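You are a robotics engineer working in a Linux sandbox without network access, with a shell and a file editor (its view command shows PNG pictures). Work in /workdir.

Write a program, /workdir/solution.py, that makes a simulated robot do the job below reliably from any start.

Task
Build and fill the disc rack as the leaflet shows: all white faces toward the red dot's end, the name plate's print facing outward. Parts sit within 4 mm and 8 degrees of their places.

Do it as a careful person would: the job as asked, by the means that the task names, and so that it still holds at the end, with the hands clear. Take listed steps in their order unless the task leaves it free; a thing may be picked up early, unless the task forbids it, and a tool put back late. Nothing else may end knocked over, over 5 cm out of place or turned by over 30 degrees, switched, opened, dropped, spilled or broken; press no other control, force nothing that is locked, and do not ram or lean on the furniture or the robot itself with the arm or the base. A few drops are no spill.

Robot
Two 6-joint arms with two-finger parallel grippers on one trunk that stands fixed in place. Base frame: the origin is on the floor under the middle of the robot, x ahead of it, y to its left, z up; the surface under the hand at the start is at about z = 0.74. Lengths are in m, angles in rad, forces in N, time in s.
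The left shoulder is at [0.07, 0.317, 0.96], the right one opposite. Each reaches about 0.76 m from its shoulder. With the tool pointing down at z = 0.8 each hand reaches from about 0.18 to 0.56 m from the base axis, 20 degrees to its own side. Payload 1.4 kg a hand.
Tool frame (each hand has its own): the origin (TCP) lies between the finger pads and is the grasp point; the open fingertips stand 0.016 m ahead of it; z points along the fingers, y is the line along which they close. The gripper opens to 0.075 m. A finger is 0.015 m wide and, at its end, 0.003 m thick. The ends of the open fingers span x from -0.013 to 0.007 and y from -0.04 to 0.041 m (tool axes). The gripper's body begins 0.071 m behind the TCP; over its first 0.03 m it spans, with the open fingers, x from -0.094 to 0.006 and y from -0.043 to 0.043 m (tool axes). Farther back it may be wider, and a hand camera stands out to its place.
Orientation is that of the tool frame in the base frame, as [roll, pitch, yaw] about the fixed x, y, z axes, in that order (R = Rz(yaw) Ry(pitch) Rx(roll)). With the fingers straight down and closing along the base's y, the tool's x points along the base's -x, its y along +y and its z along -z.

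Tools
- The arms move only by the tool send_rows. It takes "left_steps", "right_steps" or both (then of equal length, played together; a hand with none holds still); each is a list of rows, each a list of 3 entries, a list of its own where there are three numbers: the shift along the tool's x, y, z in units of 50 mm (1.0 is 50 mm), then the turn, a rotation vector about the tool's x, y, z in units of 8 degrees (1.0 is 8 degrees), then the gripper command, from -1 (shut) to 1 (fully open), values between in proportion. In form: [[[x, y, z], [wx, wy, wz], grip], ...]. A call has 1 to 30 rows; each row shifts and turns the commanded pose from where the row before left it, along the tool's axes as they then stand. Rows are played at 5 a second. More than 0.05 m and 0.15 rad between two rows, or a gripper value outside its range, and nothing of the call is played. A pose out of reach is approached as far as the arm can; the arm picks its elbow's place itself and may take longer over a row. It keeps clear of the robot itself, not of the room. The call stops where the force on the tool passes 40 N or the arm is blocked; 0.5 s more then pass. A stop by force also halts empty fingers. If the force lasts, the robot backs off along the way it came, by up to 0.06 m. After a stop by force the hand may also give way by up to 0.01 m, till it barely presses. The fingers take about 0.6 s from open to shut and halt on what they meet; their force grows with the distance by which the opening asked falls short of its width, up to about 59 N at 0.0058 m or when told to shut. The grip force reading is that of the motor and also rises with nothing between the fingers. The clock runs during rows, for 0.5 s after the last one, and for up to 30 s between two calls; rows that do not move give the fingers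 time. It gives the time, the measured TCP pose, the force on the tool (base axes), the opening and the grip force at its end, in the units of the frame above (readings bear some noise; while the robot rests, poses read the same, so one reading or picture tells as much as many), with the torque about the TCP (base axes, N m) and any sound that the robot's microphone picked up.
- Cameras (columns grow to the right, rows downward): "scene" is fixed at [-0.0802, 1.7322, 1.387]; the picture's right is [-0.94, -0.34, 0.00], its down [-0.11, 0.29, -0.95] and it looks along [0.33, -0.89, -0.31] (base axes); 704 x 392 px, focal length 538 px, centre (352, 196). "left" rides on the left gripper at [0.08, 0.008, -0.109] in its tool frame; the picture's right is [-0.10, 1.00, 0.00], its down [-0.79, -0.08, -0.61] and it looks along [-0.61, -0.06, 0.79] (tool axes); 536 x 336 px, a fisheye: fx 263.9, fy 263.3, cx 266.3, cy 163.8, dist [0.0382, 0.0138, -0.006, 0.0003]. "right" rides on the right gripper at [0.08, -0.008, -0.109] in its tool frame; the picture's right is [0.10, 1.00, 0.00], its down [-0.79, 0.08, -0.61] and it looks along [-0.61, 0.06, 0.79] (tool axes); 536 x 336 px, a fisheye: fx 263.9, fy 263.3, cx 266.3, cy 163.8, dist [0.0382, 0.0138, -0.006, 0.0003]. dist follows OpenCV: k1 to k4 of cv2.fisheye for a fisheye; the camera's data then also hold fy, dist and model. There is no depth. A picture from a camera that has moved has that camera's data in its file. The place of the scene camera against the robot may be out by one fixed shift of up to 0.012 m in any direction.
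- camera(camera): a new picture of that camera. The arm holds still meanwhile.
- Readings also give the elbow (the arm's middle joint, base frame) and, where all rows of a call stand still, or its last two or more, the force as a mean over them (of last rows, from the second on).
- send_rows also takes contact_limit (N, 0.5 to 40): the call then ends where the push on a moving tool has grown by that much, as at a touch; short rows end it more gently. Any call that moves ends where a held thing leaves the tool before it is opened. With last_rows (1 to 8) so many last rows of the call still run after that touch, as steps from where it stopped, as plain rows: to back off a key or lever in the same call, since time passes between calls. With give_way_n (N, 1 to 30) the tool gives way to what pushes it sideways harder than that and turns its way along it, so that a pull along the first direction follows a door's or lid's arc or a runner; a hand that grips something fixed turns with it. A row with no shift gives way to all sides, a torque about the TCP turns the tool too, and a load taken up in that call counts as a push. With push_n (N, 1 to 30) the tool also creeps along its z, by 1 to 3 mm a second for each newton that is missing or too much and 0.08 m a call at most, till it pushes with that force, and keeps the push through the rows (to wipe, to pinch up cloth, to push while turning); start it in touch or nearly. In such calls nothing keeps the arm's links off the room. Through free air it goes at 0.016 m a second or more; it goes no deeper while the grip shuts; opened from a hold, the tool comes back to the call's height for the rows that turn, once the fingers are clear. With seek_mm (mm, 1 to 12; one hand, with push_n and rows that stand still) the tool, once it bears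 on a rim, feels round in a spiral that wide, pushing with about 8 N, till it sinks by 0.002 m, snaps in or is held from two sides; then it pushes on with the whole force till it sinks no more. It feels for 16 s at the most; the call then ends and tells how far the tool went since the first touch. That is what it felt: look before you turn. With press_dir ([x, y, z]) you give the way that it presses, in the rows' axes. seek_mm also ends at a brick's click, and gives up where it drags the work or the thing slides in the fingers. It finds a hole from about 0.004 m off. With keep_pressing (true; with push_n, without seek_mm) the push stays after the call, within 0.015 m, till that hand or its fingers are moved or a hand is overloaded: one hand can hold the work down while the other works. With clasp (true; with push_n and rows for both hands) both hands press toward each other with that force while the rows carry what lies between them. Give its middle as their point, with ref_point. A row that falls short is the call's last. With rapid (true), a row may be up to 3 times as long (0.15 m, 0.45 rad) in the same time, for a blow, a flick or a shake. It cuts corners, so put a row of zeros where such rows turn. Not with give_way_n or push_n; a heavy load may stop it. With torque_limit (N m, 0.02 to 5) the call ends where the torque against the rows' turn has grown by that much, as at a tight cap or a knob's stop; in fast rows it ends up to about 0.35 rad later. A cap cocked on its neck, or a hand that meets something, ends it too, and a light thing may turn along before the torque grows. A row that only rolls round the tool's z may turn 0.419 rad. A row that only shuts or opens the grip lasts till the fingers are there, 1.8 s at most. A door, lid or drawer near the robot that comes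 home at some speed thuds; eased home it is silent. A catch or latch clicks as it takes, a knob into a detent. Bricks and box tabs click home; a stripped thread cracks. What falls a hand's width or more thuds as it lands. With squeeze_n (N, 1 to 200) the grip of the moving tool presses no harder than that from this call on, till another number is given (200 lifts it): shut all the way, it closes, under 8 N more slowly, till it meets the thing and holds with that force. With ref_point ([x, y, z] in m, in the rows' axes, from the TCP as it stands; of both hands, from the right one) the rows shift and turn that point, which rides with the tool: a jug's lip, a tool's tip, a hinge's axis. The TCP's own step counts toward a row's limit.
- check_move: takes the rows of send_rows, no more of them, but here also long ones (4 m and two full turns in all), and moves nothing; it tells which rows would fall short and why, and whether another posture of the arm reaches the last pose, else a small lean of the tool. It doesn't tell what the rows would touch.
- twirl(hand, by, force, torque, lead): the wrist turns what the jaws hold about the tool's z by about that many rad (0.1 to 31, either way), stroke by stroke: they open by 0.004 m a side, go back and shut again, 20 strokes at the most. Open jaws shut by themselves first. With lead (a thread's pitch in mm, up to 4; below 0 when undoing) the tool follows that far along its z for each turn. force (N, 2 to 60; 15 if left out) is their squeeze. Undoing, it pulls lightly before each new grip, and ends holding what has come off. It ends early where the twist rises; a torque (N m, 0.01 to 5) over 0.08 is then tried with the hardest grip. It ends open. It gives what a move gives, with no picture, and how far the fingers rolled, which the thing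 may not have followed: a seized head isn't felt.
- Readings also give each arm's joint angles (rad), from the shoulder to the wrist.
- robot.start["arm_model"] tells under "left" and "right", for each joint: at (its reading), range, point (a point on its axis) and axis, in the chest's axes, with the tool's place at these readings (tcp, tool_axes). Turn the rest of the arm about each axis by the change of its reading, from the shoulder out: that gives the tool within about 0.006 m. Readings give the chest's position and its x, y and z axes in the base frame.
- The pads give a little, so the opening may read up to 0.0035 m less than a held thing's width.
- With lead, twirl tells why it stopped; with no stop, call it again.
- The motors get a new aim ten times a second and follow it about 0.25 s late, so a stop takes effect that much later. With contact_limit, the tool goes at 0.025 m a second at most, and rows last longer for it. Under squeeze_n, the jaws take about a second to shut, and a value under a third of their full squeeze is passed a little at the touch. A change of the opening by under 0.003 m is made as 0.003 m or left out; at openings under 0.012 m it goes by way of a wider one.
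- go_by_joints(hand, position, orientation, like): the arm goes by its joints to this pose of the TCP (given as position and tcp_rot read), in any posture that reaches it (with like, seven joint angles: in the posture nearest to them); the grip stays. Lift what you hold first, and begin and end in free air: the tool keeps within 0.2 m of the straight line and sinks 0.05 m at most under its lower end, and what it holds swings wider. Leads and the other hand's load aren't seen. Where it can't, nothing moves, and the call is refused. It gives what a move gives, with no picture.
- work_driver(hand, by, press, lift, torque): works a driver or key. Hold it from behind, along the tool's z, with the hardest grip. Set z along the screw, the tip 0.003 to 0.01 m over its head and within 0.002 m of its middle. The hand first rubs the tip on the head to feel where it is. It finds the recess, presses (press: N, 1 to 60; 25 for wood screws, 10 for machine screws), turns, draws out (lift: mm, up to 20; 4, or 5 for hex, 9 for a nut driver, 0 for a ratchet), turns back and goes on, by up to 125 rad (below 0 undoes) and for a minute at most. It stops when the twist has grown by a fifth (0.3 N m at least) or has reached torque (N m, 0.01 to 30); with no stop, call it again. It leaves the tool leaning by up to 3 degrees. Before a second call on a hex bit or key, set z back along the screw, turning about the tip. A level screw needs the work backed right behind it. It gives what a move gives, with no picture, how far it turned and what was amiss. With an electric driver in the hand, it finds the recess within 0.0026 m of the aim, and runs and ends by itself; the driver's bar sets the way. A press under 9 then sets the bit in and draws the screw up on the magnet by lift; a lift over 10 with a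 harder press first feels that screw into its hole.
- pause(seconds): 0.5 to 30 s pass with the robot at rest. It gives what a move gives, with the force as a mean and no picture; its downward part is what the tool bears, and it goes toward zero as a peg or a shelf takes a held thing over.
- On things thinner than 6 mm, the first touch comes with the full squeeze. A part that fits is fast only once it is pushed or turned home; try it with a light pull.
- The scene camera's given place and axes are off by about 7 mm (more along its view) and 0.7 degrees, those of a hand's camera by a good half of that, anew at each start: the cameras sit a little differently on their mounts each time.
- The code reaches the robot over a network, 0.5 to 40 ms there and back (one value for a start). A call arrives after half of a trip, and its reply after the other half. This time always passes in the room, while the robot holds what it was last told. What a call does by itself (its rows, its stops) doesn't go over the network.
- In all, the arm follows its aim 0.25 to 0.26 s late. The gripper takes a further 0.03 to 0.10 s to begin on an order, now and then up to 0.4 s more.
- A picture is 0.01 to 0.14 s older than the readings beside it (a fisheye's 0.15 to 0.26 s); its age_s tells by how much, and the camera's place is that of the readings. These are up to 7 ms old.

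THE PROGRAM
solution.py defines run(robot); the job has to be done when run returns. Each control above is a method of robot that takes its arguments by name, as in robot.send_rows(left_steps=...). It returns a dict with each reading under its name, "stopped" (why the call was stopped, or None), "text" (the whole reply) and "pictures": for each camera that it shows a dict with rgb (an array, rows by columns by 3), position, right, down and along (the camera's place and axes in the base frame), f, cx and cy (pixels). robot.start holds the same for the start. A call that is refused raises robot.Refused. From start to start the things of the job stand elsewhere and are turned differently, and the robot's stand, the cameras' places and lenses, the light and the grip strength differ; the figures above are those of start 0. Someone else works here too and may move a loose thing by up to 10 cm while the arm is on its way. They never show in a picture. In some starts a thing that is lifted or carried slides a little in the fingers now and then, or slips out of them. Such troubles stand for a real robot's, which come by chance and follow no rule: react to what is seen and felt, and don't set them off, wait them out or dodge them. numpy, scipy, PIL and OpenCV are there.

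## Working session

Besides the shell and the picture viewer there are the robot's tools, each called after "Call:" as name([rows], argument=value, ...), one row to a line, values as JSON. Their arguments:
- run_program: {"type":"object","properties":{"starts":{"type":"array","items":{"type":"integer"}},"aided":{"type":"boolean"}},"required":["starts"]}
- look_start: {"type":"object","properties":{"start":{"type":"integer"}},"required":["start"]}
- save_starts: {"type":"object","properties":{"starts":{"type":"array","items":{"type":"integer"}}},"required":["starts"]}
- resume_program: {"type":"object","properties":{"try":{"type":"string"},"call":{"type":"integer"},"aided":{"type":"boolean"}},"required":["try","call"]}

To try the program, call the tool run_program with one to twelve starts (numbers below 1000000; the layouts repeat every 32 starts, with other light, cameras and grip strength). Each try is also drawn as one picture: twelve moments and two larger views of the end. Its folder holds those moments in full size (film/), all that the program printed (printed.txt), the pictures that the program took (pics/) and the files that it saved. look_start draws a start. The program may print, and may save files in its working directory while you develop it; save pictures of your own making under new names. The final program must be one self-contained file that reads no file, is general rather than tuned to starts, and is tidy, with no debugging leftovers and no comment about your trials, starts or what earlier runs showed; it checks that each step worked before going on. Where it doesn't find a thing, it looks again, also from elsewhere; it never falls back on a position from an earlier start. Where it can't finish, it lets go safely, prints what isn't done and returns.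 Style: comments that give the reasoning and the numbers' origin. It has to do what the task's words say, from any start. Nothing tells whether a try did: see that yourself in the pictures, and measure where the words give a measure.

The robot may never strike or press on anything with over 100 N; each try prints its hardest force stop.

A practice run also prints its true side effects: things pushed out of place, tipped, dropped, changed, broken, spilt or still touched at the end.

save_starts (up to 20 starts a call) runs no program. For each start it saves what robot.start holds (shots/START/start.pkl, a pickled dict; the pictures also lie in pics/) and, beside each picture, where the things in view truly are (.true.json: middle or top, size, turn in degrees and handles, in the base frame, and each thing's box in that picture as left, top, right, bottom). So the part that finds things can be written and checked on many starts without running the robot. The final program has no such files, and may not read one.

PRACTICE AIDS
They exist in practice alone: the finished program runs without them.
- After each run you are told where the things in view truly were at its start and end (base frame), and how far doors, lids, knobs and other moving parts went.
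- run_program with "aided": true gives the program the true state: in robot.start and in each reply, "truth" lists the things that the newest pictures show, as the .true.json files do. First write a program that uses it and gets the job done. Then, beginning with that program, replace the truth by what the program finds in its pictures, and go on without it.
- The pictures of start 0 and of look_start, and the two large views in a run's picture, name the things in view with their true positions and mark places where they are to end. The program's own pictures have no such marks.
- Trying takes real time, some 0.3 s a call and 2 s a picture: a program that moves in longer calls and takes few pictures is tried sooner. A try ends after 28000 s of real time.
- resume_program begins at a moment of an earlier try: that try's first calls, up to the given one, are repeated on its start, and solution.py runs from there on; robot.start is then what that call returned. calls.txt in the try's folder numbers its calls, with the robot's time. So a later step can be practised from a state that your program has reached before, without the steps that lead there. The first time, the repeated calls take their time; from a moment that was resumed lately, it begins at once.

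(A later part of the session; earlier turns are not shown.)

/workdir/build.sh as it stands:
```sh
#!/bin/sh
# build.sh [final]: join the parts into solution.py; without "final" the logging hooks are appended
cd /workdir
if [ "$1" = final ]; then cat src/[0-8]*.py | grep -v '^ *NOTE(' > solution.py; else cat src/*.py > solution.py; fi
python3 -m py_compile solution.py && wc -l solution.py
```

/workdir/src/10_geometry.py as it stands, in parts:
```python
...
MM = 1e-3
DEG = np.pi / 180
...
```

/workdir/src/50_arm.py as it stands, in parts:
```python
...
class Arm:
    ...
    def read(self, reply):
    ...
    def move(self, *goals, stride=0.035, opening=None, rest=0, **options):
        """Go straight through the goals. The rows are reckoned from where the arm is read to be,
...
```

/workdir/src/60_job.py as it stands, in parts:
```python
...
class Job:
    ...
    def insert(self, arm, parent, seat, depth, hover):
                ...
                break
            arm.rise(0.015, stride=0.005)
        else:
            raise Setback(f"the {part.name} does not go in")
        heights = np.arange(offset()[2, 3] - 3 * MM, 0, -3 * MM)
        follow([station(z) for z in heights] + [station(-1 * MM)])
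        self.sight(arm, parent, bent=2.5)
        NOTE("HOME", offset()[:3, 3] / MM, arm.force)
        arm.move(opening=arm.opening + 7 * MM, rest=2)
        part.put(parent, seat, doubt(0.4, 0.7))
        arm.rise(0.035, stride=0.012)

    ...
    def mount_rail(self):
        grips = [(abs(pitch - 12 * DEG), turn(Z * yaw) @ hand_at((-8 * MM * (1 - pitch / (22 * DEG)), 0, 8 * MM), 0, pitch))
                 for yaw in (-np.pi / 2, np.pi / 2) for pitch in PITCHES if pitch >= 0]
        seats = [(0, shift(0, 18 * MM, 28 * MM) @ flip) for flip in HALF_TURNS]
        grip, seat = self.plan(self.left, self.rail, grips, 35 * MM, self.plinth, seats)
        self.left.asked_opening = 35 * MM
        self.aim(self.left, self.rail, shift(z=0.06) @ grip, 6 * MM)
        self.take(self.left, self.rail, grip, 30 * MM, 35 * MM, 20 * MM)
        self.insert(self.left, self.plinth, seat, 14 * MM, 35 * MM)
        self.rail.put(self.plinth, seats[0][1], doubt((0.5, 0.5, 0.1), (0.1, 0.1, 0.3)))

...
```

```bash
cd /workdir && grep -v '^ ' runs/010_start1/log.txt | cut -c1-130; tail -7 runs/010_start1/moves.txt; python3 - <<'E'
p='/workdir/src/60_job.py'; s=open(p).read()
s=s.replace("arm.move(opening=arm.opening + 7 * MM, rest=2)","arm.move(opening=34 * MM if part is self.rail else arm.opening + 6.5 * MM, rest=2)")
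s=s.replace("(22 * DEG)), 0, 8 * MM)","(22 * DEG)), 0, 10 * MM)").replace("asked_opening = 35 * MM","asked_opening = 34 * MM").replace("30 * MM, 35 * MM, 20 * MM)","30 * MM, 34 * MM, 18 * MM)")
open(p,'w').write(s)
E
./build.sh
```

```text
17s c10 p5 aim rail [ 0.3 -0.   0.7 -0.7  0.2 -0.1] lef:0.95 rig:0.95 lef:0.98 pli:0.87 pli:0.99 pli:0.68 pli:0.75 hol:0.00 hol:0.
18s c12 p6 aim rail [ 0.8  1.  -0.7  0.1  0.2  0.3] rai:0.74
19s c14 p7 aim rail [-0.   0.5 -1.8  0.4 -0.   0.1] rai:0.75
27s c19 p8 aim plinth [ 0.  -0.3  0.2 -0.4 -0.1 -0.1] pli:0.91 rai:0.88
30s c23 p9 aim plinth [ 0.2 -1.1 -1.   0.1 -0.   0.1] pli:0.87 rai:0.88
33s c27 p10 aim plinth [-1.9 -0.9 -1.2  0.1 -0.3  0.1] pli:0.87 rai:0.89
36s c31 p11 aim plinth [ 1.6 -0.8  1.4 -0.   0.2 -0.1] pli:0.87 rai:0.89
39s c35 p12 aim plinth [-0.5  1.2 -0.  -0.  -0.1  0.2] pli:0.88 rai:0.89
46s c37 p13 IN rail 0 [ 0.4 -1.4 11.2 -0.  -1.1 -0.5] [-3.1 -2.6  6.5] pli:0.84 rai:0.91
50s c42 p14 aim plinth [-2.9 -0.3 -2.  -0.  -0.4  0.1] pli:0.85 rai:0.90
53s c46 p15 aim plinth [-0.8 -0.5 -0.5 -0.  -0.2  0.1] pli:0.84 rai:0.89
59s c48 p16 IN rail 1 [ 0.1 -0.6  6.  -0.3 -0.1 -0. ] [-2.7  0.2 -0.4] pli:0.83 rai:0.88
61s c50 p17 HOME [-0.07  0.59  0.07] [-0.4 -0.3  0.9] pli:0.84 rai:0.90
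68s c55 p18 Traceback (most recent call last):
<run_path>.Setback: the holder is not where it was
52.7 c45 left 2 {} [503.3 232.7 808.9] [-9.2 47.3 62.7 60.4  0.4  7.1] [-0.6  0.3 -2.1] 30.3
59.2 c47 left 29 {} [504.5 232.8 797.1] [-9.2 48.2 63.9 57.9  0.3  7.2] [-2.7  0.2 -0.4] 30.3
60.9 c49 left 4 {} [504.2 233.1 791.3] [-9.1 48.8 64.1 57.3  0.4  7.2] [-0.4 -0.3  0.9] 30.3
62.3 c51 left 2 {} [504.4 233.1 791.1] [-9.1 49.1 63.6 57.7  0.3  7.3] [-3.3  0.6  1.5] 36.4
63.4 c52 left 3 {} [504.3 232.8 821. ] [-9.2 46.6 60.9 62.9  0.3  7.2] [ 0.5  0.  -3.9] 36.4
66.8 c53 left 14 {} [396.5 546.2 822.7] [34.2 42.7 67.7 64.6  1.5 25.9] [ 4.9  3.1 -1.9] 30.3
67.7 c54 left 2 {} [399.5 545.8 823.8] [33.8 42.8 67.3 64.7  1.5 26.3] [-5.1 -3.5 -0.3] 30.3
1171 solution.py
```

Call:
run_program(starts=[1])

```text
start 1: the program ran to its end; ended at 153 s after 123 calls; force stops 0; side effects: rack divider is still touched; picture: runs/011_start1/film.png
truly, at the start (base frame, m): rack plinth middle [0.491, 0.236, 0.761], turned -102.0 degrees; rack rail middle [0.28, 0.29, 0.764], turned -37.0 degrees; divider middle [0.4, 0.546, 0.767], turned -79.0 degrees; divider middle [0.407, 0.511, 0.767], turned -79.0 degrees; divider middle [0.414, 0.475, 0.767], turned -79.0 degrees; divider middle [0.421, 0.44, 0.767], turned -79.0 degrees; divider middle [0.465, 0.559, 0.767], turned -79.0 degrees; divider middle [0.472, 0.523, 0.767], turned -79.0 degrees; divider middle [0.479, 0.488, 0.767], turned -79.0 degrees; name plate middle [0.528, 0.516, 0.761], turned -79.0 degrees; show disc middle [0.257, -0.067, 0.745], turned -118.0 degrees; show disc middle [0.245, 0.012, 0.745], turned -105.0 degrees; show disc middle [0.597, -0.099, 0.745], turned 31.0 degrees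; show disc middle [0.398, 0.021, 0.745], turned -97.0 degrees; show disc middle [0.498, -0.046, 0.745], turned -79.0 degrees; show disc middle [0.491, -0.188, 0.745], turned -24.0 degrees
truly, at the end (base frame, m): rack plinth middle [0.491, 0.236, 0.761], turned -102.0 degrees; rack rail middle [0.508, 0.232, 0.792], turned -102.0 degrees; divider middle [0.521, 0.29, 0.818], turned -102.0 degrees; divider middle [0.407, 0.511, 0.767], turned -79.0 degrees; divider middle [0.414, 0.475, 0.767], turned -79.0 degrees; divider middle [0.421, 0.44, 0.767], turned -79.0 degrees; divider middle [0.465, 0.559, 0.767], turned -79.0 degrees; divider middle [0.472, 0.523, 0.767], turned -79.0 degrees; divider middle [0.479, 0.488, 0.767], turned -79.0 degrees; name plate middle [0.528, 0.516, 0.761], turned -79.0 degrees; show disc middle [0.257, -0.067, 0.745], turned -118.0 degrees; show disc middle [0.245, 0.012, 0.745], turned -105.0 degrees; show disc middle [0.597, -0.099, 0.745], turned 31.0 degrees; show disc middle [0.398, 0.021, 0.745], turned -97.0 degrees; show disc middle [0.498, -0.046, 0.745], turned -79.0 degrees; show disc middle [0.491, -0.188, 0.745], turned -24.0 degrees
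<run_path>.Setback: the divider 1 does not go in
robot 154s, real 161s, cpu 13s, 40 pictures
```

```bash
cd /workdir && ls runs && wc -l src/*.py && grep -v '^ ' runs/011_start1/log.txt | cut -c1-150
```

```text
002_start0
004_start1
005_start1
006_start16
006_start17
006_start2
006_start21
007_start1
008_start1
009_start1
009_start16
010_start1
010_start16
011_start1
  119 src/10_geometry.py
  220 src/20_shapes.py
   91 src/30_belief.py
  249 src/40_vision.py
  181 src/50_arm.py
  274 src/60_job.py
   37 src/90_dev.py
 1171 total
16s c10 p5 aim rail [-0.8 -0.3 -0.1 -0.   0.1  0.2] lef:0.95 rig:0.95 lef:0.97 pli:0.87 pli:0.99 pli:0.72 pli:0.75 hol:0.00 hol:0.00 hol:0.00 hol:0.81
20s c14 p6 aim rail [ 0.5  1.5 -1.  -0.2  0.1 -0.2] rai:0.75
21s c16 p7 aim rail [ 0.2  0.8  0.  -0.3  0.2 -0.1] rai:0.75
23s c19 p8 aim rail [-0.5  0.2 -1.2  0.2  0.1  0. ] rai:0.76
30s c24 p9 aim plinth [-0.4 -4.2 -0.1  0.2 -0.1  0.6] pli:0.90 rai:0.87
34s c28 p10 aim plinth [-1.1  1.7 -2.5 -0.1 -0.4 -0.1] pli:0.86 rai:0.89
37s c32 p11 aim plinth [ 0.   1.8  1.   0.  -0.  -0. ] pli:0.89 rai:0.88
38s c34 p12 aim plinth [-0.   1.6  0.7  0.   0.  -0. ] pli:0.90 rai:0.87
39s c36 p13 aim plinth [0.  0.3 0.9 0.  0.1 0.1] pli:0.88 rai:0.89
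45s c38 p14 IN rail 0 [ 2.7 -0.9 13.5 -0.3  0.1 -0.2] [ 1.1  0.5 11.8] pli:0.89 rai:0.86
49s c42 p15 aim plinth [-0.3 -2.  -0.1 -0.1 -0.1  0.2] pli:0.86 rai:0.87
52s c46 p16 aim plinth [-0.6  1.6 -1.1  0.1 -0.2  0. ] pli:0.87 rai:0.89
55s c50 p17 aim plinth [-1.1 -0.2 -1.1 -0.  -0.2 -0.2] pli:0.88 rai:0.89
61s c52 p18 IN rail 1 [ 1.4 -3.  13.7 -0.9  0.1  0. ] [ 2.7 -0.7  8.9] pli:0.90 rai:0.87
66s c57 p19 aim plinth [-1.5 -0.5 -0.1 -0.  -0.5 -0.1] pli:0.88 rai:0.88
69s c61 p20 aim plinth [-0.4 -0.  -1.2  0.   0.1  0. ] pli:0.87 rai:0.86
75s c63 p21 IN rail 2 [ 0.2 -0.2  8.2 -0.5 -0.  -0.3] [-5.2  1.4 -0.2] pli:0.88 rai:0.89
79s c68 p22 aim plinth [-2.   0.1 -0.8 -0.  -0.4 -0. ] pli:0.86 rai:0.89
82s c71 p23 aim plinth [-0.  -0.   0.3 -0.  -0.2  0. ] pli:0.88 rai:0.88
88s c73 p24 IN rail 3 [ 0.4 -0.   3.8  0.1 -0.1  0.1] [-3.3  0.4 -0.7] pli:0.86 rai:0.90
89s c75 p25 HOME [-0.06  0.06 -0.02] [-0.7 -0.3  2.3] pli:0.87 rai:0.91
96s c80 p26 aim divider 1 [ 0.3  0.5  1.8 -0.1  0.4  0.8] hol:0.91
97s c82 p27 aim divider 1 [-0.9  0.3  1.5 -0.1 -0.  -0. ] hol:0.90
104s c87 p28 aim rail [ 0.4 -1.6  1.8  0.3  0.2 -1.8] pli:0.90 div:0.80
107s c90 p29 aim rail [-0.2 -1.5 -0.9 -0.1  0.5 -0.2] pli:0.88 div:0.87
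110s c94 p30 aim rail [ 0.9 -0.8  0.1 -0.4  0.3  0.2] pli:0.89 div:0.94
116s c96 p31 IN divider 1 0 [ 1.5  3.1 23.5  1.1 -0.4 -0.3] [-5.5  1.2  9.7] pli:0.85 div:0.00
120s c100 p32 aim rail [-0.2  1.9  0.4 -0.3 -0.  -0. ] pli:0.89 div:0.85
122s c103 p33 aim rail [ 0.4  0.5  0.8 -0.   0.3 -0.1] pli:0.89 div:0.68
128s c105 p34 IN divider 1 1 [-2.4  4.1 23.9  2.  -0.4  0.3] [-6.   1.6 10.4] pli:0.85 div:0.71
132s c109 p35 aim rail [ 0.4  1.1 -0.5 -0.2 -0.3 -0.2] pli:0.88 div:0.84
133s c111 p36 aim rail [-0.3  0.  -0.7 -0.  -0.2 -0.4] pli:0.88 div:0.84
140s c113 p37 IN divider 1 2 [-1.9  2.8 23.8  2.1 -0.4  0.2] [-6.7  0.5  9.2] pli:0.85 div:0.72
144s c118 p38 aim rail [ 0.8  1.4 -0.3 -0.1  0.1 -0.2] pli:0.88 div:0.83
145s c120 p39 aim rail [ 0.7 -0.4  0.2  0.1  0.1 -0.2] pli:0.89 div:0.91
152s c122 p40 IN divider 1 3 [-1.8  2.  23.9  1.4 -0.6  0. ] [-6.8  0.6  7. ] pli:0.85 div:0.82
154s c123 p40 Traceback (most recent call last):
<run_path>.Setback: the divider 1 does not go in
```

```bash
cd /workdir && cat src/60_job.py
```

```text
# ---------------------------------------------------------------------------------------------
# The job
# ---------------------------------------------------------------------------------------------

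HALF_TURNS = [shift(), turn(Z * np.pi)]
PITCHES = np.arange(-25, 51, 5) * DEG


class Job:
    def __init__(self, robot):
        self.belief = belief = Belief()
        self.left, self.right = Arm(robot, belief, "left"), Arm(robot, belief, "right")
        Body(belief, "shelf", Shelf()).put(None, shift())
        self.plinth = Body(belief, "plinth", Plinth())
        self.rail = Body(belief, "rail", Rail())
        self.holder = Body(belief, "holder", Holder())
        self.plate = Body(belief, "name plate", Slab((4, 80, 30), 0.2))
        self.dividers = [Body(belief, f"divider {k + 1}", Slab((8, 30, 42), 0.7)) for k in range(7)]
        self.discs = [Body(belief, f"disc {k + 1}", Disc()) for k in range(8)]
        for part, home in zip(self.dividers + [self.plate], DIVIDER_HOMES + [PLATE_HOME]):
            part.put(self.holder, shift(*np.array(home) * MM) @ turn(-Z * np.pi / 2 * (part is self.plate)), doubt((0.4, 0.4, 0.1), 1))
        for arm in (self.left, self.right):
            arm.view(robot.start["pictures"][arm.name]).fit([arm.hand])

    # -- finding things

    def overlook(self, arm, spot):
        """A picture of this spot of the bench from 0.33 m up. Near-shut fingers hide the least."""
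        way = np.array(spot[:2]) - arm.base[:2]
        out = np.clip(length(way) - 0.05, 0.25, 0.42)
        pitch = np.interp(length(way), (0.2, 0.45, 0.7), (-15, 0, 20)) * DEG
        goal = hand_at((*arm.base[:2] + way * out / length(way), TABLE + 0.21), np.arctan2(way[1], way[0]), pitch)
        arm.travel(goal, None if arm.load() else 0.015)
        arm.move(rest=2)
        return arm.view()

    def survey(self):
        things = [self.plinth, self.holder, self.rail]
        for spot in ((0.45, 0.3), (0.3, 0.25), (0.45, 0.08), (0.45, 0.5), (0.55, -0.1)):
            if all(thing.known() for thing in things):
                return
            view = self.overlook(self.left, spot)
            view.fit([self.left.hand])
            for thing in things:
                view.fit(thing.family(), 0.7) if thing.known() else view.search(thing)
        if not all(thing.known() for thing in things):
            raise Setback("not found: " + ", ".join(t.name for t in things if not t.known()))

    def sight(self, arm, body, bent=0.6):
        view, root, load = arm.view(bent=bent), body.root(), arm.load()
        if root.parent is None:
            root.may_have_slid(2.5, 0.8)
        if not (view.fit(root.family(), need=0.65 if root.parent is None else 0.45)
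                or root.parent is None and root not in self.discs and view.search(root)):
            raise Setback(f"the {root.name} is not where it was")
        if load:
            load.loosen(0.5 * in_fingers(load.state))
            view.fit([load])
        return view

    def spot_discs(self):
        loose = [disc for disc in self.discs if disc.parent is None]
        for disc in loose:
            disc.put(None, None)
        for spot in ((0.42, -0.08), (0.6, -0.2), (0.25, -0.15), (0.5, 0.1)):
            view = self.overlook(self.right, spot)
            view.fit([self.right.hand])
            view.fit(self.plinth.family(), need=0.75)
            for place in view.sightings(Disc, 12):
                unseen = [disc for disc in loose if not disc.known()]
                if unseen:
                    view.recognise(unseen[0], [place @ guise for guise in Disc.guises], need=0.7)
            if loose[0].known():
                NOTE("discs", *[d.world()[:3, [3, 0]].ravel()[[0, 2, 5]] for d in loose if d.known()])
                return
        raise Setback("no more discs are to be seen")

    # -- handling

    def aim(self, arm, body, place, within):
        """Bring the tool, or the part that it holds, to a place in the body's frame, by sight."""
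        def goal():
            return body.world() @ place @ inverse(arm.load().state if arm.load() else shift())

        for _ in range(4):
            if length((goal() - arm.world())[:3, 3]) > 0.08:
                arm.travel(goal())
            arm.settle(goal(), 0.8 * within)
            view = self.sight(arm, body)
            NOTE("aim", body.name, inverse(arm.world()) @ goal())
            if arm.misses(goal()) < within:
                break
        return view

    def plan(self, arm, part, grips, opening, parent, seats, pick=True):
        options = []
        for (cost, grip), (more, seat) in product(grips, seats):
            poses = [part.world() @ grip] * pick + [parent.world() @ seat @ grip]
            slack = min(arm.slack(shift(z=z) @ tool) for tool in poses for z in (0, 0.05))
            if slack > 0:
                options.append((cost + more + 3 * max(0, 0.35 - slack), poses, grip, seat))
        for _, poses, grip, seat in sorted(options, key=lambda option: option[0]):
            if arm.clearance(poses, opening, ignore=[part, self.left.hand, self.right.hand]).min() > -3 * MM:
                return grip, seat
        raise Setback(f"no way to reach the {part.name} and its place")

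    def close_on(self, arm, part, grip, width):
        arm.move(opening=0, rest=3)
        if not width - 4 * MM < arm.opening < width + 2 * MM:
            raise Setback(f"the fingers shut to {arm.opening / MM:.0f} mm on the {part.name}")
        miss = inverse(arm.world()) @ part.world() @ grip
        held = shift(miss[0, 3], 0, miss[2, 3]) @ turn(Y * turn_of(miss)) @ inverse(grip)
        part.put(arm, held, in_fingers(held))

    def take(self, arm, part, grip, width, opening, hover):
        arm.asked_opening = opening
        up = part.world()[2, :3]
        self.aim(arm, part, shift(*up * hover) @ grip, (opening - width) / 4)
        self.aim(arm, part, grip, 1.5 * MM)
        self.close_on(arm, part, grip, width)
        arm.rise(0.04, stride=0.012)

    def insert(self, arm, parent, seat, depth, hover):
        part = arm.load()
        across = abs((seat @ inverse(part.state))[:3, 1]).round()
        along = np.cross(Z, across)
        along *= np.sign(along @ (seat @ inverse(part.state))[:3, 0])  # toward the camera
        corner, tilt, aside = np.zeros(3), 0.0, 0.0
        if isinstance(part.shape, Slab):
            _, width, height = part.shape.size
            corner, tilt, aside = seat[:3, 3] + along * width / 2 - Z * height / 2, 6 * MM / width, 3 * MM

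        def station(z, sway=0.0, back=0.0, tilted=0.0):
            return (shift(*corner + Z * z + across * sway - along * back) @ turn(np.cross(Z, along) * tilt * tilted)
                    @ shift(*-corner) @ seat)

        def follow(stations):
            arm.move(*(parent.world() @ place @ inverse(part.state) for place in stations), rest=1)

        def offset():
            return inverse(parent.world()) @ part.world() - seat

        self.aim(arm, parent, station(hover, 0, aside, 1), 6 * MM)
        for attempt in range(4):
            self.aim(arm, parent, station(depth + 4 * MM, 0, aside, 1), 1.0 * MM)
            sway = (2 + 0.7 * attempt) * MM * np.sin(np.arange(1, 31) * np.pi / 2)
            stations = [station(depth + z, s, aside, 1) for z, s in zip(np.linspace(2, -5, 16) * MM, sway)]
            stations += [station(depth - (5 + 5 * t ** 2) * MM, s / 2, aside * np.interp(t, (0, 0.5, 1), (1, -0.7, 0)), 1 - t)
                         for t, s in zip(np.linspace(0, 1, 13)[1:], sway)]
            follow(stations)
            self.sight(arm, parent, bent=2.5)
            NOTE("IN", part.name, attempt, inverse(seat) @ inverse(parent.world()) @ part.world(), arm.force)
            if offset()[2, 3] < depth - 6 * MM:
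                break
            arm.rise(0.015, stride=0.005)
        else:
            raise Setback(f"the {part.name} does not go in")
        heights = np.arange(offset()[2, 3] - 3 * MM, 0, -3 * MM)
        follow([station(z) for z in heights] + [station(-1 * MM)])
        self.sight(arm, parent, bent=2.5)
        NOTE("HOME", offset()[:3, 3] / MM, arm.force)
        arm.move(opening=34 * MM if part is self.rail else arm.opening + 6.5 * MM, rest=2)
        part.put(parent, seat, doubt(0.4, 0.7))
        arm.rise(0.035, stride=0.012)

    def lying_grip(self, arm, disc):
        options = []
        place = disc.world()[:3, 3]
        for yaw, pitch in product(np.arange(-180, 180, 15) * DEG, np.arange(15, 46, 5) * DEG):
            tool = hand_at((*place[:2], TABLE + (1 + 4.5 * np.sin(pitch)) * MM), yaw, pitch)
            slack = min(arm.slack(shift(z=z) @ tool) for z in (-0.005, 0.05))
            if slack > 0:
                roll = abs(joints_for(arm.base, tool)[5])
                options.append((abs(pitch - 20 * DEG) + 0.2 * roll + 3 * max(0, 0.35 - slack), yaw, tool))
        for _, yaw, tool in sorted(options, key=lambda option: option[0]):
            if arm.clearance([tool], 64 * MM, ignore=[disc, self.left.hand, self.right.hand])[0] > -2 * MM:
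                face, heel = Z * np.sign(disc.world()[2, 0]), turn(Z * yaw)[:3, 0]
                disc.put(None, pose(np.c_[face, np.cross(heel, face), heel], place))
                disc.may_have_slid(6, 0)
                return inverse(disc.world()) @ tool
        return None

    def hand_over(self, giver, taker, grip):
        part = giver.load()
        given = inverse(part.state)
        face = np.sign(given[0, 2])  # turns the part so that the giver is above it
        flat = pose(np.c_[-Z * face, Y * face, X], 0)
        options = []
        for spot, yaw, tilt, roll in product(((0.32, 0, 0.88), (0.38, -0.04, 0.9), (0.3, -0.1, 0.88), (0.34, 0, 0.96)),
                                             range(-180, 180, 20), (-60, -45, -30), (-25, 0, 25)):
            place = shift(*spot) @ turn(Z * yaw * DEG) @ turn(Y * tilt * DEG) @ turn(X * roll * DEG) @ flat
            slack = giver.slack(place @ given)
            if slack > 0.1:
                slack = min(slack, *(taker.slack(place @ grip @ shift(z=z)) for z in (0, -0.06)))
                options.append((-min(slack, 0.4) + spot[2] + 0.1 * abs(roll * DEG), place))
        for cost, place in sorted(options, key=lambda option: option[0]):
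            if min(arm.clearance([place @ hold], 0.064, ignore=[part, giver.hand, taker.hand])[0]
                   for arm, hold in ((giver, given), (taker, grip))) > 0.015:
                break
        NOTE("meet", cost, place[:3, 3], joints_for(giver.base, place @ given) / DEG, joints_for(taker.base, place @ grip) / DEG)
        giver.travel(place @ given)
        giver.move(rest=1)
        part.loosen(in_fingers(part.state))
        giver.view().fit([part])
        NOTE("given", part.state @ given)
        taker.asked_opening = 30 * MM
        self.aim(taker, part, shift(face * 0.035) @ grip @ shift(z=-0.055), 15 * MM)
        self.aim(taker, part, grip @ shift(z=-0.028), 4 * MM)
        self.aim(taker, part, grip, 1.5 * MM)
        self.close_on(taker, part, grip, part.shape.size[0])
        giver.move(opening=giver.opening + 20 * MM, rest=2)
        giver.move(shift(*-part.world()[:3, 2] * 0.04) @ giver.world() @ shift(z=-0.04), stride=0.02)

    # -- the leaflet's steps

    def mount_rail(self):
        grips = [(abs(pitch - 12 * DEG), turn(Z * yaw) @ hand_at((-8 * MM * (1 - pitch / (22 * DEG)), 0, 10 * MM), 0, pitch))
                 for yaw in (-np.pi / 2, np.pi / 2) for pitch in PITCHES if pitch >= 0]
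        seats = [(0, shift(0, 18 * MM, 28 * MM) @ flip) for flip in HALF_TURNS]
        grip, seat = self.plan(self.left, self.rail, grips, 35 * MM, self.plinth, seats)
        self.left.asked_opening = 34 * MM
        self.aim(self.left, self.rail, shift(z=0.06) @ grip, 6 * MM)
        self.take(self.left, self.rail, grip, 30 * MM, 34 * MM, 18 * MM)
        self.insert(self.left, self.plinth, seat, 14 * MM, 35 * MM)
        self.rail.put(self.plinth, seats[0][1], doubt((0.5, 0.5, 0.1), (0.1, 0.1, 0.3)))

    def set_divider(self, part, x):
        seats = [(0, shift(x * MM, 0, 21 * MM) @ flip) for flip in HALF_TURNS]
        grip, seat = self.plan(self.left, part, top_grips(part, 13), 14 * MM, self.rail, seats)
        self.take(self.left, part, grip, 8 * MM, 26 * MM, 30 * MM)
        self.insert(self.left, self.rail, seat, 24 * MM, 60 * MM)

    def stand_disc(self, x):
        lying = [disc for disc in self.discs if disc.known() and disc.parent is None]
        if not lying:
            self.spot_discs()
            lying = [disc for disc in self.discs if disc.known() and disc.parent is None]
        disc = min(lying, key=lambda disc: length(disc.world()[:3, 3] - self.right.base))
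        self.take(self.right, disc, self.lying_grip(self.right, disc), 44 * MM, 64 * MM, 35 * MM)
        seats = [(abs(spin) / 2, shift(x * MM, 0, 41 * MM) @ turn(Z * np.pi) @ turn(X * spin))
                 for spin in np.arange(-45, 46, 5) * DEG]
        grips = [(0, turn(Z * yaw) @ hand_at((-2 * MM, 0, 8 * MM))) for yaw in (-np.pi / 2, np.pi / 2)]
        grip, seat = self.plan(self.left, disc, grips, 14 * MM, self.rail, seats, pick=False)
        self.hand_over(self.right, self.left, grip)
        self.insert(self.left, self.rail, seat, (29 if abs(x) > 60 else 23) * MM, 58 * MM)

    def set_plate(self):
        seats = [(0, shift(0, -42 * MM, 31 * MM) @ turn(-Z * np.pi / 2))]
        grip, seat = self.plan(self.left, self.plate, top_grips(self.plate, 11), 14 * MM, self.plinth, seats)
        self.take(self.left, self.plate, grip, 4 * MM, 24 * MM, 40 * MM)
        self.insert(self.left, self.plinth, seat, 12 * MM, 55 * MM)


def in_fingers(held):
    closing = abs(held[1, :3])
    return doubt(1.5 - 1.35 * closing, 0.3 + 1.7 * closing)


def top_grips(part, bite_mm):
    return [(abs(pitch - 5 * DEG), hand_at(Z * (part.shape.size[2] / 2 - bite_mm * MM), yaw, pitch))
            for yaw in (-np.pi / 2, np.pi / 2) for pitch in PITCHES]


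def run(robot):
    job = Job(robot)
    job.right.travel(hand_at((0.3, -0.35, 0.95)))
    job.survey()
    job.mount_rail()
    for part, x in zip(job.dividers, POCKETS):
        job.set_divider(part, x)
    for x in GAPS[:3]:
        job.left.travel(hand_at((0.35, 0.32, 0.92)))
        job.stand_disc(x)
    job.set_plate()
```

```bash
cd /workdir && cat src/10_geometry.py src/20_shapes.py src/30_belief.py
```

```text
"""Build and fill the disc rack in the leaflet's order: rail, dividers, discs, name plate.

The parts fit with about a millimetre of play, while the arms' readings are out by several
millimetres and degrees. So every grasp and every insertion is aimed through the hand camera:
edge models of the parts are fitted to the picture, and one Kalman filter turns these fits into
the places of the parts and the errors of the arms. The last millimetre is found by touch.

Poses are 4 x 4 matrices. Lengths are in metres and angles in radians, unless written with MM
or DEG. The parts' sizes were measured in hand camera pictures.
"""
from itertools import product
from types import SimpleNamespace

import cv2
import numpy as np
from scipy.linalg import block_diag
from scipy.spatial import ConvexHull
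from scipy.spatial.transform import Rotation

MM = 1e-3
DEG = np.pi / 180
TABLE = 0.74  # height of the bench, from the robot's description
X, Y, Z = np.eye(3)


class Setback(Exception):
    """A step did not work out; the text says what was seen or felt."""


# ---------------------------------------------------------------------------------------------
# Poses
# ---------------------------------------------------------------------------------------------

def pose(rotation, place):
    matrix = np.eye(4)
    matrix[:3, :3], matrix[:3, 3] = rotation, place
    return matrix


def shift(x=0.0, y=0.0, z=0.0):
    return pose(np.eye(3), (x, y, z))


def turn(vector):
    return pose(cv2.Rodrigues(np.asarray(vector, float))[0], 0)


def turn_of(frame):
    return Rotation.from_matrix(frame[:3, :3]).as_rotvec()


def inverse(frame):
    return pose(frame[:3, :3].T, -frame[:3, :3].T @ frame[:3, 3])


def apply(frame, points):
    return np.asarray(points) @ frame[:3, :3].T + frame[:3, 3]


def length(vectors):
    return np.linalg.norm(vectors, axis=-1)


def blend(start, end, share):
    """The pose that lies this share of the straight way from start to end."""
    step = inverse(start) @ end
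    return start @ shift(*step[:3, 3] * share) @ turn(turn_of(step) * share)


# The middle of the fingertips' end faces in the tool frame (robot's description; the faces
# span x from -2 to 7 mm, and from there a heel slopes back at 45 degrees).
FINGERTIP = np.array([2.5, 0, 16]) * MM


def hand_at(tip, yaw=0.0, pitch=0.0, lean=0.0):
    """The tool pose with the fingertips at tip. Without angles the fingers point down and close
    along y; pitch swings them toward +x about the closing line, lean tilts that line."""
    return (shift(*tip) @ turn(Z * yaw) @ turn(X * lean) @ turn(Y * (np.pi - pitch))
            @ shift(*-FINGERTIP))


# ---------------------------------------------------------------------------------------------
# Kinematics, with the link lengths and joint ranges of robot.start["arm_model"]
# ---------------------------------------------------------------------------------------------

SHOULDER, UPPER_ARM, FOREARM, WRIST = 0.02, 0.264, 0.2523, 0.074
WRIST_TO_TOOL = shift(0.044, 0, 0.1663)
JOINT_AXES = np.array([Z, Y, Y, Y, X, Z])
# The elbow is counted from the stretched arm, and kept 0.2 rad bent: beyond that it gains only
# 3 mm of reach and loses control of it.
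JOINT_MIN = np.array([-2.58, -1.535, 0.2, -1.295, -1.535, -2.059])
JOINT_MAX = np.array([2.58, 2.059, 2.814, 1.775, 1.535, 2.059])
LINKS = [shift(), shift(SHOULDER), shift(z=UPPER_ARM), shift(z=FOREARM), shift(z=WRIST), shift()]


def chain(base, joints):
    """The frames of the six joints, and last that of the tool."""
    frames = [shift(*base)]
    for link, axis, angle in zip(LINKS, JOINT_AXES, joints):
        frames.append(frames[-1] @ link @ turn(axis * angle))
    return frames[1:] + [frames[-1] @ WRIST_TO_TOOL]


def joints_for(base, tool):
    """The joint angles for a tool pose; they leave their ranges where it is out of reach."""
    wrist = (tool @ inverse(WRIST_TO_TOOL))[:3, 3] - base
    swing = np.arctan2(wrist[1], wrist[0])
    local = turn(-Z * swing) @ tool
    slope = np.arctan2(local[0, 2], local[2, 2]) % (2 * np.pi)
    out = length(wrist[:2]) - SHOULDER - WRIST * np.sin(slope)
    up = wrist[2] - WRIST * np.cos(slope)
    cosine = (out ** 2 + up ** 2 - UPPER_ARM ** 2 - FOREARM ** 2) / (2 * UPPER_ARM * FOREARM)
    elbow = np.arccos(np.clip(cosine, -1, 1))
    shoulder = np.arctan2(out, up) - np.arctan2(FOREARM * np.sin(elbow),
                                                UPPER_ARM + FOREARM * np.cos(elbow))
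    return np.array([swing, shoulder, elbow, slope - shoulder - elbow,
                     -np.arcsin(np.clip(local[1, 2], -1, 1)), np.arctan2(local[1, 0], local[1, 1])])


# ---------------------------------------------------------------------------------------------
# Shapes. All figures of this section are millimetres. An edge is a run of samples, each a row
# of: its point, the stretch of edge that it stands for, and the direction toward the brighter
# side (zero where that depends on the light).
# ---------------------------------------------------------------------------------------------

class Solid:
    """A convex piece of a thing: it hides what is behind it, and the hands keep off it."""

    def __init__(self, corners):
        self.corners = np.array(corners, float) * MM
        self.planes = np.unique(ConvexHull(self.corners).equations.round(6), axis=0)

    def heights(self, points):
        """How far the points lie outside each face."""
        return points @ self.planes[:, :3].T + self.planes[:, 3]

    def hides(self, points, eye, grown):
        near, far = self.heights(points) - grown, self.heights(eye) - grown
        drop = near - far + 1e-12
        enters = np.where(drop > 0, near / drop, 0).max(1, initial=0)
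        leaves = np.where(drop < 0, near / drop, 1).min(1, initial=1)
        return enters < leaves


def box(xs, ys, zs):
    return Solid(list(product(xs, ys, zs)))


def span(middle, width):
    return middle - width / 2, middle + width / 2


def curve(points, bright=0.0):
    points = np.asarray(points, float) * MM
    middles = (points[1:] + points[:-1]) / 2
    return np.hstack([middles, np.diff(points, axis=0), np.broadcast_to(bright, middles.shape)])


def line(start, end, bright=0.0):
    """Samples about 4 mm apart; the blurred last millimetre at each corner is left out."""
    start, way = np.array(start, float), np.subtract(end, start)
    inset = min(0.2, 1 / length(way))
    shares = np.linspace(inset, 1 - inset, 4 + int(length(way) / 5))
    return curve(start + shares[:, None] * way, bright)


def rectangle(xs, ys, z, dark=0):
    """A level outline; dark = 1 where its inside is always the darker side."""
    return np.vstack([line((xs[0], y, z), (xs[1], y, z), Y * s * dark) for s, y in zip((-1, 1), ys)]
                     + [line((x, ys[0], z), (x, ys[1], z), X * s * dark) for s, x in zip((-1, 1), xs)])


def box_edges(xs, ys, zs):
    return np.vstack([rectangle(xs, ys, z) for z in zs]
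                     + [line((x, y, zs[0]), (x, y, zs[1])) for x, y in product(xs, ys)])


def spokes(count):
    angles = np.linspace(0, 2 * np.pi, count + 1)
    return np.c_[np.cos(angles), np.sin(angles), 0 * angles]


def circle(centre, radius, dark=0, count=16):
    return curve(centre + radius * spokes(count), dark * (spokes(count)[1:] + spokes(count)[:-1]))


def silhouette(rim, facing, eye):
    """Of a rim that is dark inside, the part that stands against the background; facing is 1 for
    a top rim and -1 for a bottom one. Where two faces of one dull colour meet, nothing shows."""
    toward = eye - rim[:, :3]
    return rim[((toward * rim[:, 6:]).sum(1) > 0) != (toward[:, 2] * facing > 0)]


def patch(xs, ys):
    """Points that fill a rectangle, for the plan views by which lost things are found."""
    return np.array(list(product(np.arange(xs[0], xs[1] + 0.1, 2), np.arange(ys[0], ys[1] + 0.1, 2))))


def surround(half_x, half_y):
    points = patch(span(0, 2 * half_x + 32), span(0, 2 * half_y + 32))
    return points[(abs(points) > [half_x + 4, half_y + 4]).any(1)]


class Shape:
    """solids and outline describe a thing. Seen from above at the given height, it shows its
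    tint at the points inside and not at those outside; yaws are the turns worth trying."""
    solids = []
    likeness, apart, rivals = 0.4, 40, 2
    grown = -0.2  # solids are taken a hair smaller when hiding, or they'd hide their own edges

    def edges(self, eye):
        return self.outline


class Plinth(Shape):
    """The red dot is at -x, the slot for the name plate at -y, which is outward."""
    solids = [box(span(0, 279.2), span(0, 109.2), (0, 27.4))] + [
        box(span(x, 6), span(18, 6), (27, 42)) for x in (-104, 104)]
    outline = np.vstack([box_edges(span(0, 279.2), span(0, 109.2), (0.4, 27.4)),
                         rectangle(span(0, 82), span(-42, 5), 28, dark=1),
                         circle((-123, -36, 28), 8.2)])
    tint, height, yaws = "red", 22, range(0, 180, 6)
    inside, outside = patch(span(0, 272), span(0, 104)), surround(140, 55)
    guises = [turn(Z * 0), turn(Z * np.pi)]


PITCH = 19.5  # of the rail's pockets, and so of the gaps between the dividers
POCKETS = PITCH * np.arange(-3, 4)
GAPS = PITCH * np.arange(-3.5, 4)


def pocket_edges(x):
    """A pocket is 9 by 31 mm; the ribs beside it are hollowed to cradle a disc."""
    ys = np.linspace(-13.5, 13.5, 9)
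    zs = 41.5 - np.sqrt(22.5 ** 2 - ys ** 2)
    return np.vstack([curve(np.c_[0 * ys + x + s * 4.5, ys, zs], X * s) for s in (-1, 1)]
                     + [line((x - 4.5, s * 15.5, 24), (x + 4.5, s * 15.5, 24), Y * s) for s in (-1, 1)])


class Rail(Shape):
    solids = ([box(span(0, 235.5), span(s * 17.6, 4.2), (0, 23.7)) for s in (-1, 1)]
              + [box(span(s * 96, 43.5), span(0, 39.5), (0, 23.7)) for s in (-1, 1)]
              + [box(span(s * 79, 8.6), span(0, 30), (23, 47.6)) for s in (-1, 1)])
    outline = np.vstack([box_edges(span(0, 235.5), span(0, 39.5), (0.2, 23.7))]
                        + [box_edges(span(s * 79, 8.6), span(0, 30), (22, 47.6)) for s in (-1, 1)]
                        + [circle((s * 104, 0, 24), 4.7, dark=1, count=10) for s in (-1, 1)]
                        + [pocket_edges(x) for x in POCKETS])
    solids.append(box(span(0, 148), span(0, 31), (0, 18.5)))  # the ribs, taken as one
    tint, height, yaws = "shade", 20, range(0, 180, 4)
    inside = np.vstack([patch(span(x, 4), span(0, 24)) for x in POCKETS])
    outside = np.vstack([patch(span(x, 4), span(0, 24)) for x in GAPS[1:-1]])
    guises = [shift()]
    likeness, apart, rivals = 0.25, 15, 4


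DIVIDER_HOMES = [(x, y, 27) for y in (-52.5, 13.5) for x in (-54, -18, 18, 54)][:7]
PLATE_HOME = (0, 67.5, 21)


class Holder(Shape):
    """The dark block in which the dividers and the name plate stand at first."""
    solids = [box(span(0, 160), span(0, 165), (0, 16))]
    tint, height, yaws = "slate", 14, range(0, 90, 6)
    inside, outside = patch(span(0, 156), span(0, 156)), surround(82, 82)
    guises = [turn(Z * quarter * np.pi / 2) for quarter in range(4)]

    def edges(self, eye):
        return np.vstack([silhouette(rectangle(span(0, 160), span(0, 165), z, dark=1), facing, eye)
                          for z, facing in ((0, -1), (16, 1))])


class Slab(Shape):
    """A divider or the name plate: origin in the middle, x through its thickness, z up as it is
    to stand. Bevels make it look smaller than it is."""

    def __init__(self, size, bevel):
        self.size = np.array(size) * MM
        self.solids = [box(*(span(0, s - bevel) for s in size))]
        self.outline = box_edges(*(span(0, s - bevel) for s in size))


class Disc(Shape):
    """Origin in the middle; the half toward +x is white, the other one black."""
    size = np.array([10, 44, 44]) * MM
    solids = [Solid(np.vstack([np.roll(21.8 * spokes(36) + Z * z, 1, 1) for z in (-4.8, 4.8)]))]
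    tint, height, yaws = "grey", 7, [0]
    inside = np.vstack([r * spokes(2 * r)[:, :2] for r in range(3, 20, 2)])
    outside = np.vstack([r * spokes(2 * r)[:, :2] for r in range(28, 37, 2)])
    guises = [shift(z=5 * MM) @ turn(Y * side * np.pi / 2) for side in (-1, 1)]

    def edges(self, eye):
        """Worked out with the disc's axis as z, and then turned round to x."""
        eye = np.roll(eye, -1)
        black, white = (silhouette(circle(Z * 4.8 * facing, 21.9, dark=1, count=36), facing, eye)
                        for facing in (-1, 1))
        white[:, 6:] = 0
        bearing, spread = np.arctan2(eye[1], eye[0]), np.arccos(min(1, 22 * MM / length(eye[:2])))
        flanks = [turn(Z * (bearing + side * spread))[:3, 0] * 22 for side in (-1, 1)]
        edges = np.vstack([black, white, curve(22.05 * spokes(36), Z)]
                          + [line(flank - 5 * Z, flank + 5 * Z) for flank in flanks])
        return np.roll(edges.reshape(-1, 3, 3), 1, 2).reshape(-1, 9)


class Shelf(Shape):
    """The robot's own beam that carries the arms, in the base frame."""
    solids = [box((-70, 160), (-450, 450), (825, 895))]


class Hand(Shape):
    """The gripper in the tool frame. BACK and HEEL trace a finger's outline as its own camera
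    sees it (y counts from the pad); fitting them tells how the camera sits on its mount."""
    BACK = np.array([(6.8, 3.57, 10.1), (6.7, 4.84, 3.5), (6.55, 6.08, -2.65), (6.45, 7.35, -10.2),
                     (6.4, 9.88, -17.2), (6.4, 13.98, -26.65), (6.55, 17.3, -35.2),
                     (6.8, 20.4, -42.9), (7.2, 22.8, -50), (7.5, 23.7, -54.4), (7.9, 24.1, -58.6)])
    HEEL = np.array([(0.8, 0.57, 17.1), (-3, -0.32, 13.9), (-7.9, -0.24, 9.6), (-15.5, -0.06, 2.5),
                     (-24.5, 0.53, -6.7), (-33, 1.1, -16.3), (-41, 1.5, -26.3)])
    SECTIONS = [((-2, 7), 3, 16), ((-28, 7), 7.4, -10), ((-72, 8), 24, -55)]  # x, thickness, z
    CASING = [box((-94, 6), (-45, 45), (-105, -62)), box((-85, 0), (-40, 40), (-200, -105))]
    CAMERA = Solid([(80 + 0.61 * back + 0.79 * up, y, -109 - 0.79 * back + 0.61 * up)
                    for back, up, y in product((4, 35), (-20, 20), (-30, 30))])
    grown = 1.5  # edges this near to the black fingers would be taken for the fingers' own

    def __init__(self, opening):
        self.half = opening / MM / 2
        self.fingers = [Solid([(x, side * (self.half + y), z) for xs, thick, z in pair
                               for x in xs for y in (0, thick)])
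                        for pair in zip(self.SECTIONS, self.SECTIONS[1:]) for side in (-1, 1)]
        self.solids = self.fingers + self.CASING + [self.CAMERA]

    def edges(self, eye):
        runs = []
        for side in (-1, 1):
            end = np.array([(8.2, 0.3, 12.1), (8.2, 2.2, 12.1)])
            for trace, bright in ((self.BACK, Y * side), (self.HEEL, -Y * side), (end, Z)):
                trace = (trace + Y * self.half) * (1, side, 1)
                runs += [line(a, b, bright) for a, b in zip(trace, trace[1:])]
        return np.vstack(runs)


# ---------------------------------------------------------------------------------------------
# What is believed: the places of all things and the errors of the arms, with one covariance
# ---------------------------------------------------------------------------------------------

def doubt(shifts, turns):
    """Standard deviations of a pose along and about its own axes, from mm and degrees."""
    return np.r_[np.ones(3) * shifts * MM, np.ones(3) * turns * DEG]


class Belief:
    """Its members are bodies and arms. Each owns some slots of the covariance, and has a state
    and a method that corrects this state by a step in those slots."""

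    def __init__(self):
        self.members = []
        self.covariance = np.zeros((0, 0))

    def enrol(self, member, deviations):
        member.belief = self
        member.slots = len(self.covariance) + np.arange(len(deviations))
        self.covariance = block_diag(self.covariance, np.diag(np.square(deviations)))
        self.members.append(member)

    def loosen(self, slots, deviations, kept=1.0):
        """Keep this share of the slots' old errors, and add new ones."""
        self.covariance[:, slots] *= kept
        self.covariance.T[:, slots] *= kept
        self.covariance[slots, slots] += np.square(deviations)

    def save(self):
        return [member.state for member in self.members], self.covariance.copy()

    def restore(self, saved, step=None):
        self.covariance = saved[1].copy()
        for member, state in zip(self.members, saved[0]):
            member.state = state
            if step is not None and state is not None:
                member.correct(step[member.slots])

    def bodies(self):
        return [m for m in self.members if isinstance(m, Body) and m.known()]


class Body:
    """A rigid thing. Its state is its pose in its parent (an arm, a body, or None for the room),
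    or None while it is lost."""

    def __init__(self, belief, name, shape):
        self.name, self.shape = name, shape
        self.parent = self.state = None
        belief.enrol(self, np.zeros(6))

    def put(self, parent, state, deviations=0.0):
        self.parent, self.state = parent, state
        self.belief.loosen(self.slots, deviations, kept=0.0)

    def loosen(self, deviations):
        self.belief.loosen(self.slots, deviations)

    def may_have_slid(self, shift_mm, turn_degrees):
        """Add doubt in the ways in which a thing on the bench can move. A disc has no turn."""
        up = abs(self.world()[2, :3])
        self.loosen(doubt(shift_mm * (1 - up), turn_degrees * up * (not isinstance(self.shape, Disc))))

    def correct(self, step):
        self.state = self.state @ shift(*step[:3]) @ turn(step[3:])

    def known(self):
        return self.state is not None and (not isinstance(self.parent, Body) or self.parent.known())

    def world(self):
        return self.state if self.parent is None else self.parent.world() @ self.state

    def twists(self):
        """How each slot of the belief moves the body: speed at the base's origin, then spin."""
        frame = self.world()
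        axes = frame[:3, :3]
        twists = self.parent.twists() if self.parent else np.zeros((6, len(self.belief.covariance)))
        twists[:, self.slots] = np.block([[axes, np.cross(frame[:3, 3], axes.T).T], [0 * axes, axes]])
        return twists

    def root(self):
        """The thing on the bench in which the body sits, or the body itself."""
        return self.parent.root() if isinstance(self.parent, Body) else self

    def family(self):
        """The body with all that sits in it."""
        return [self] + [member for child in self.belief.bodies() if child.parent is self
                         for member in child.family()]
```

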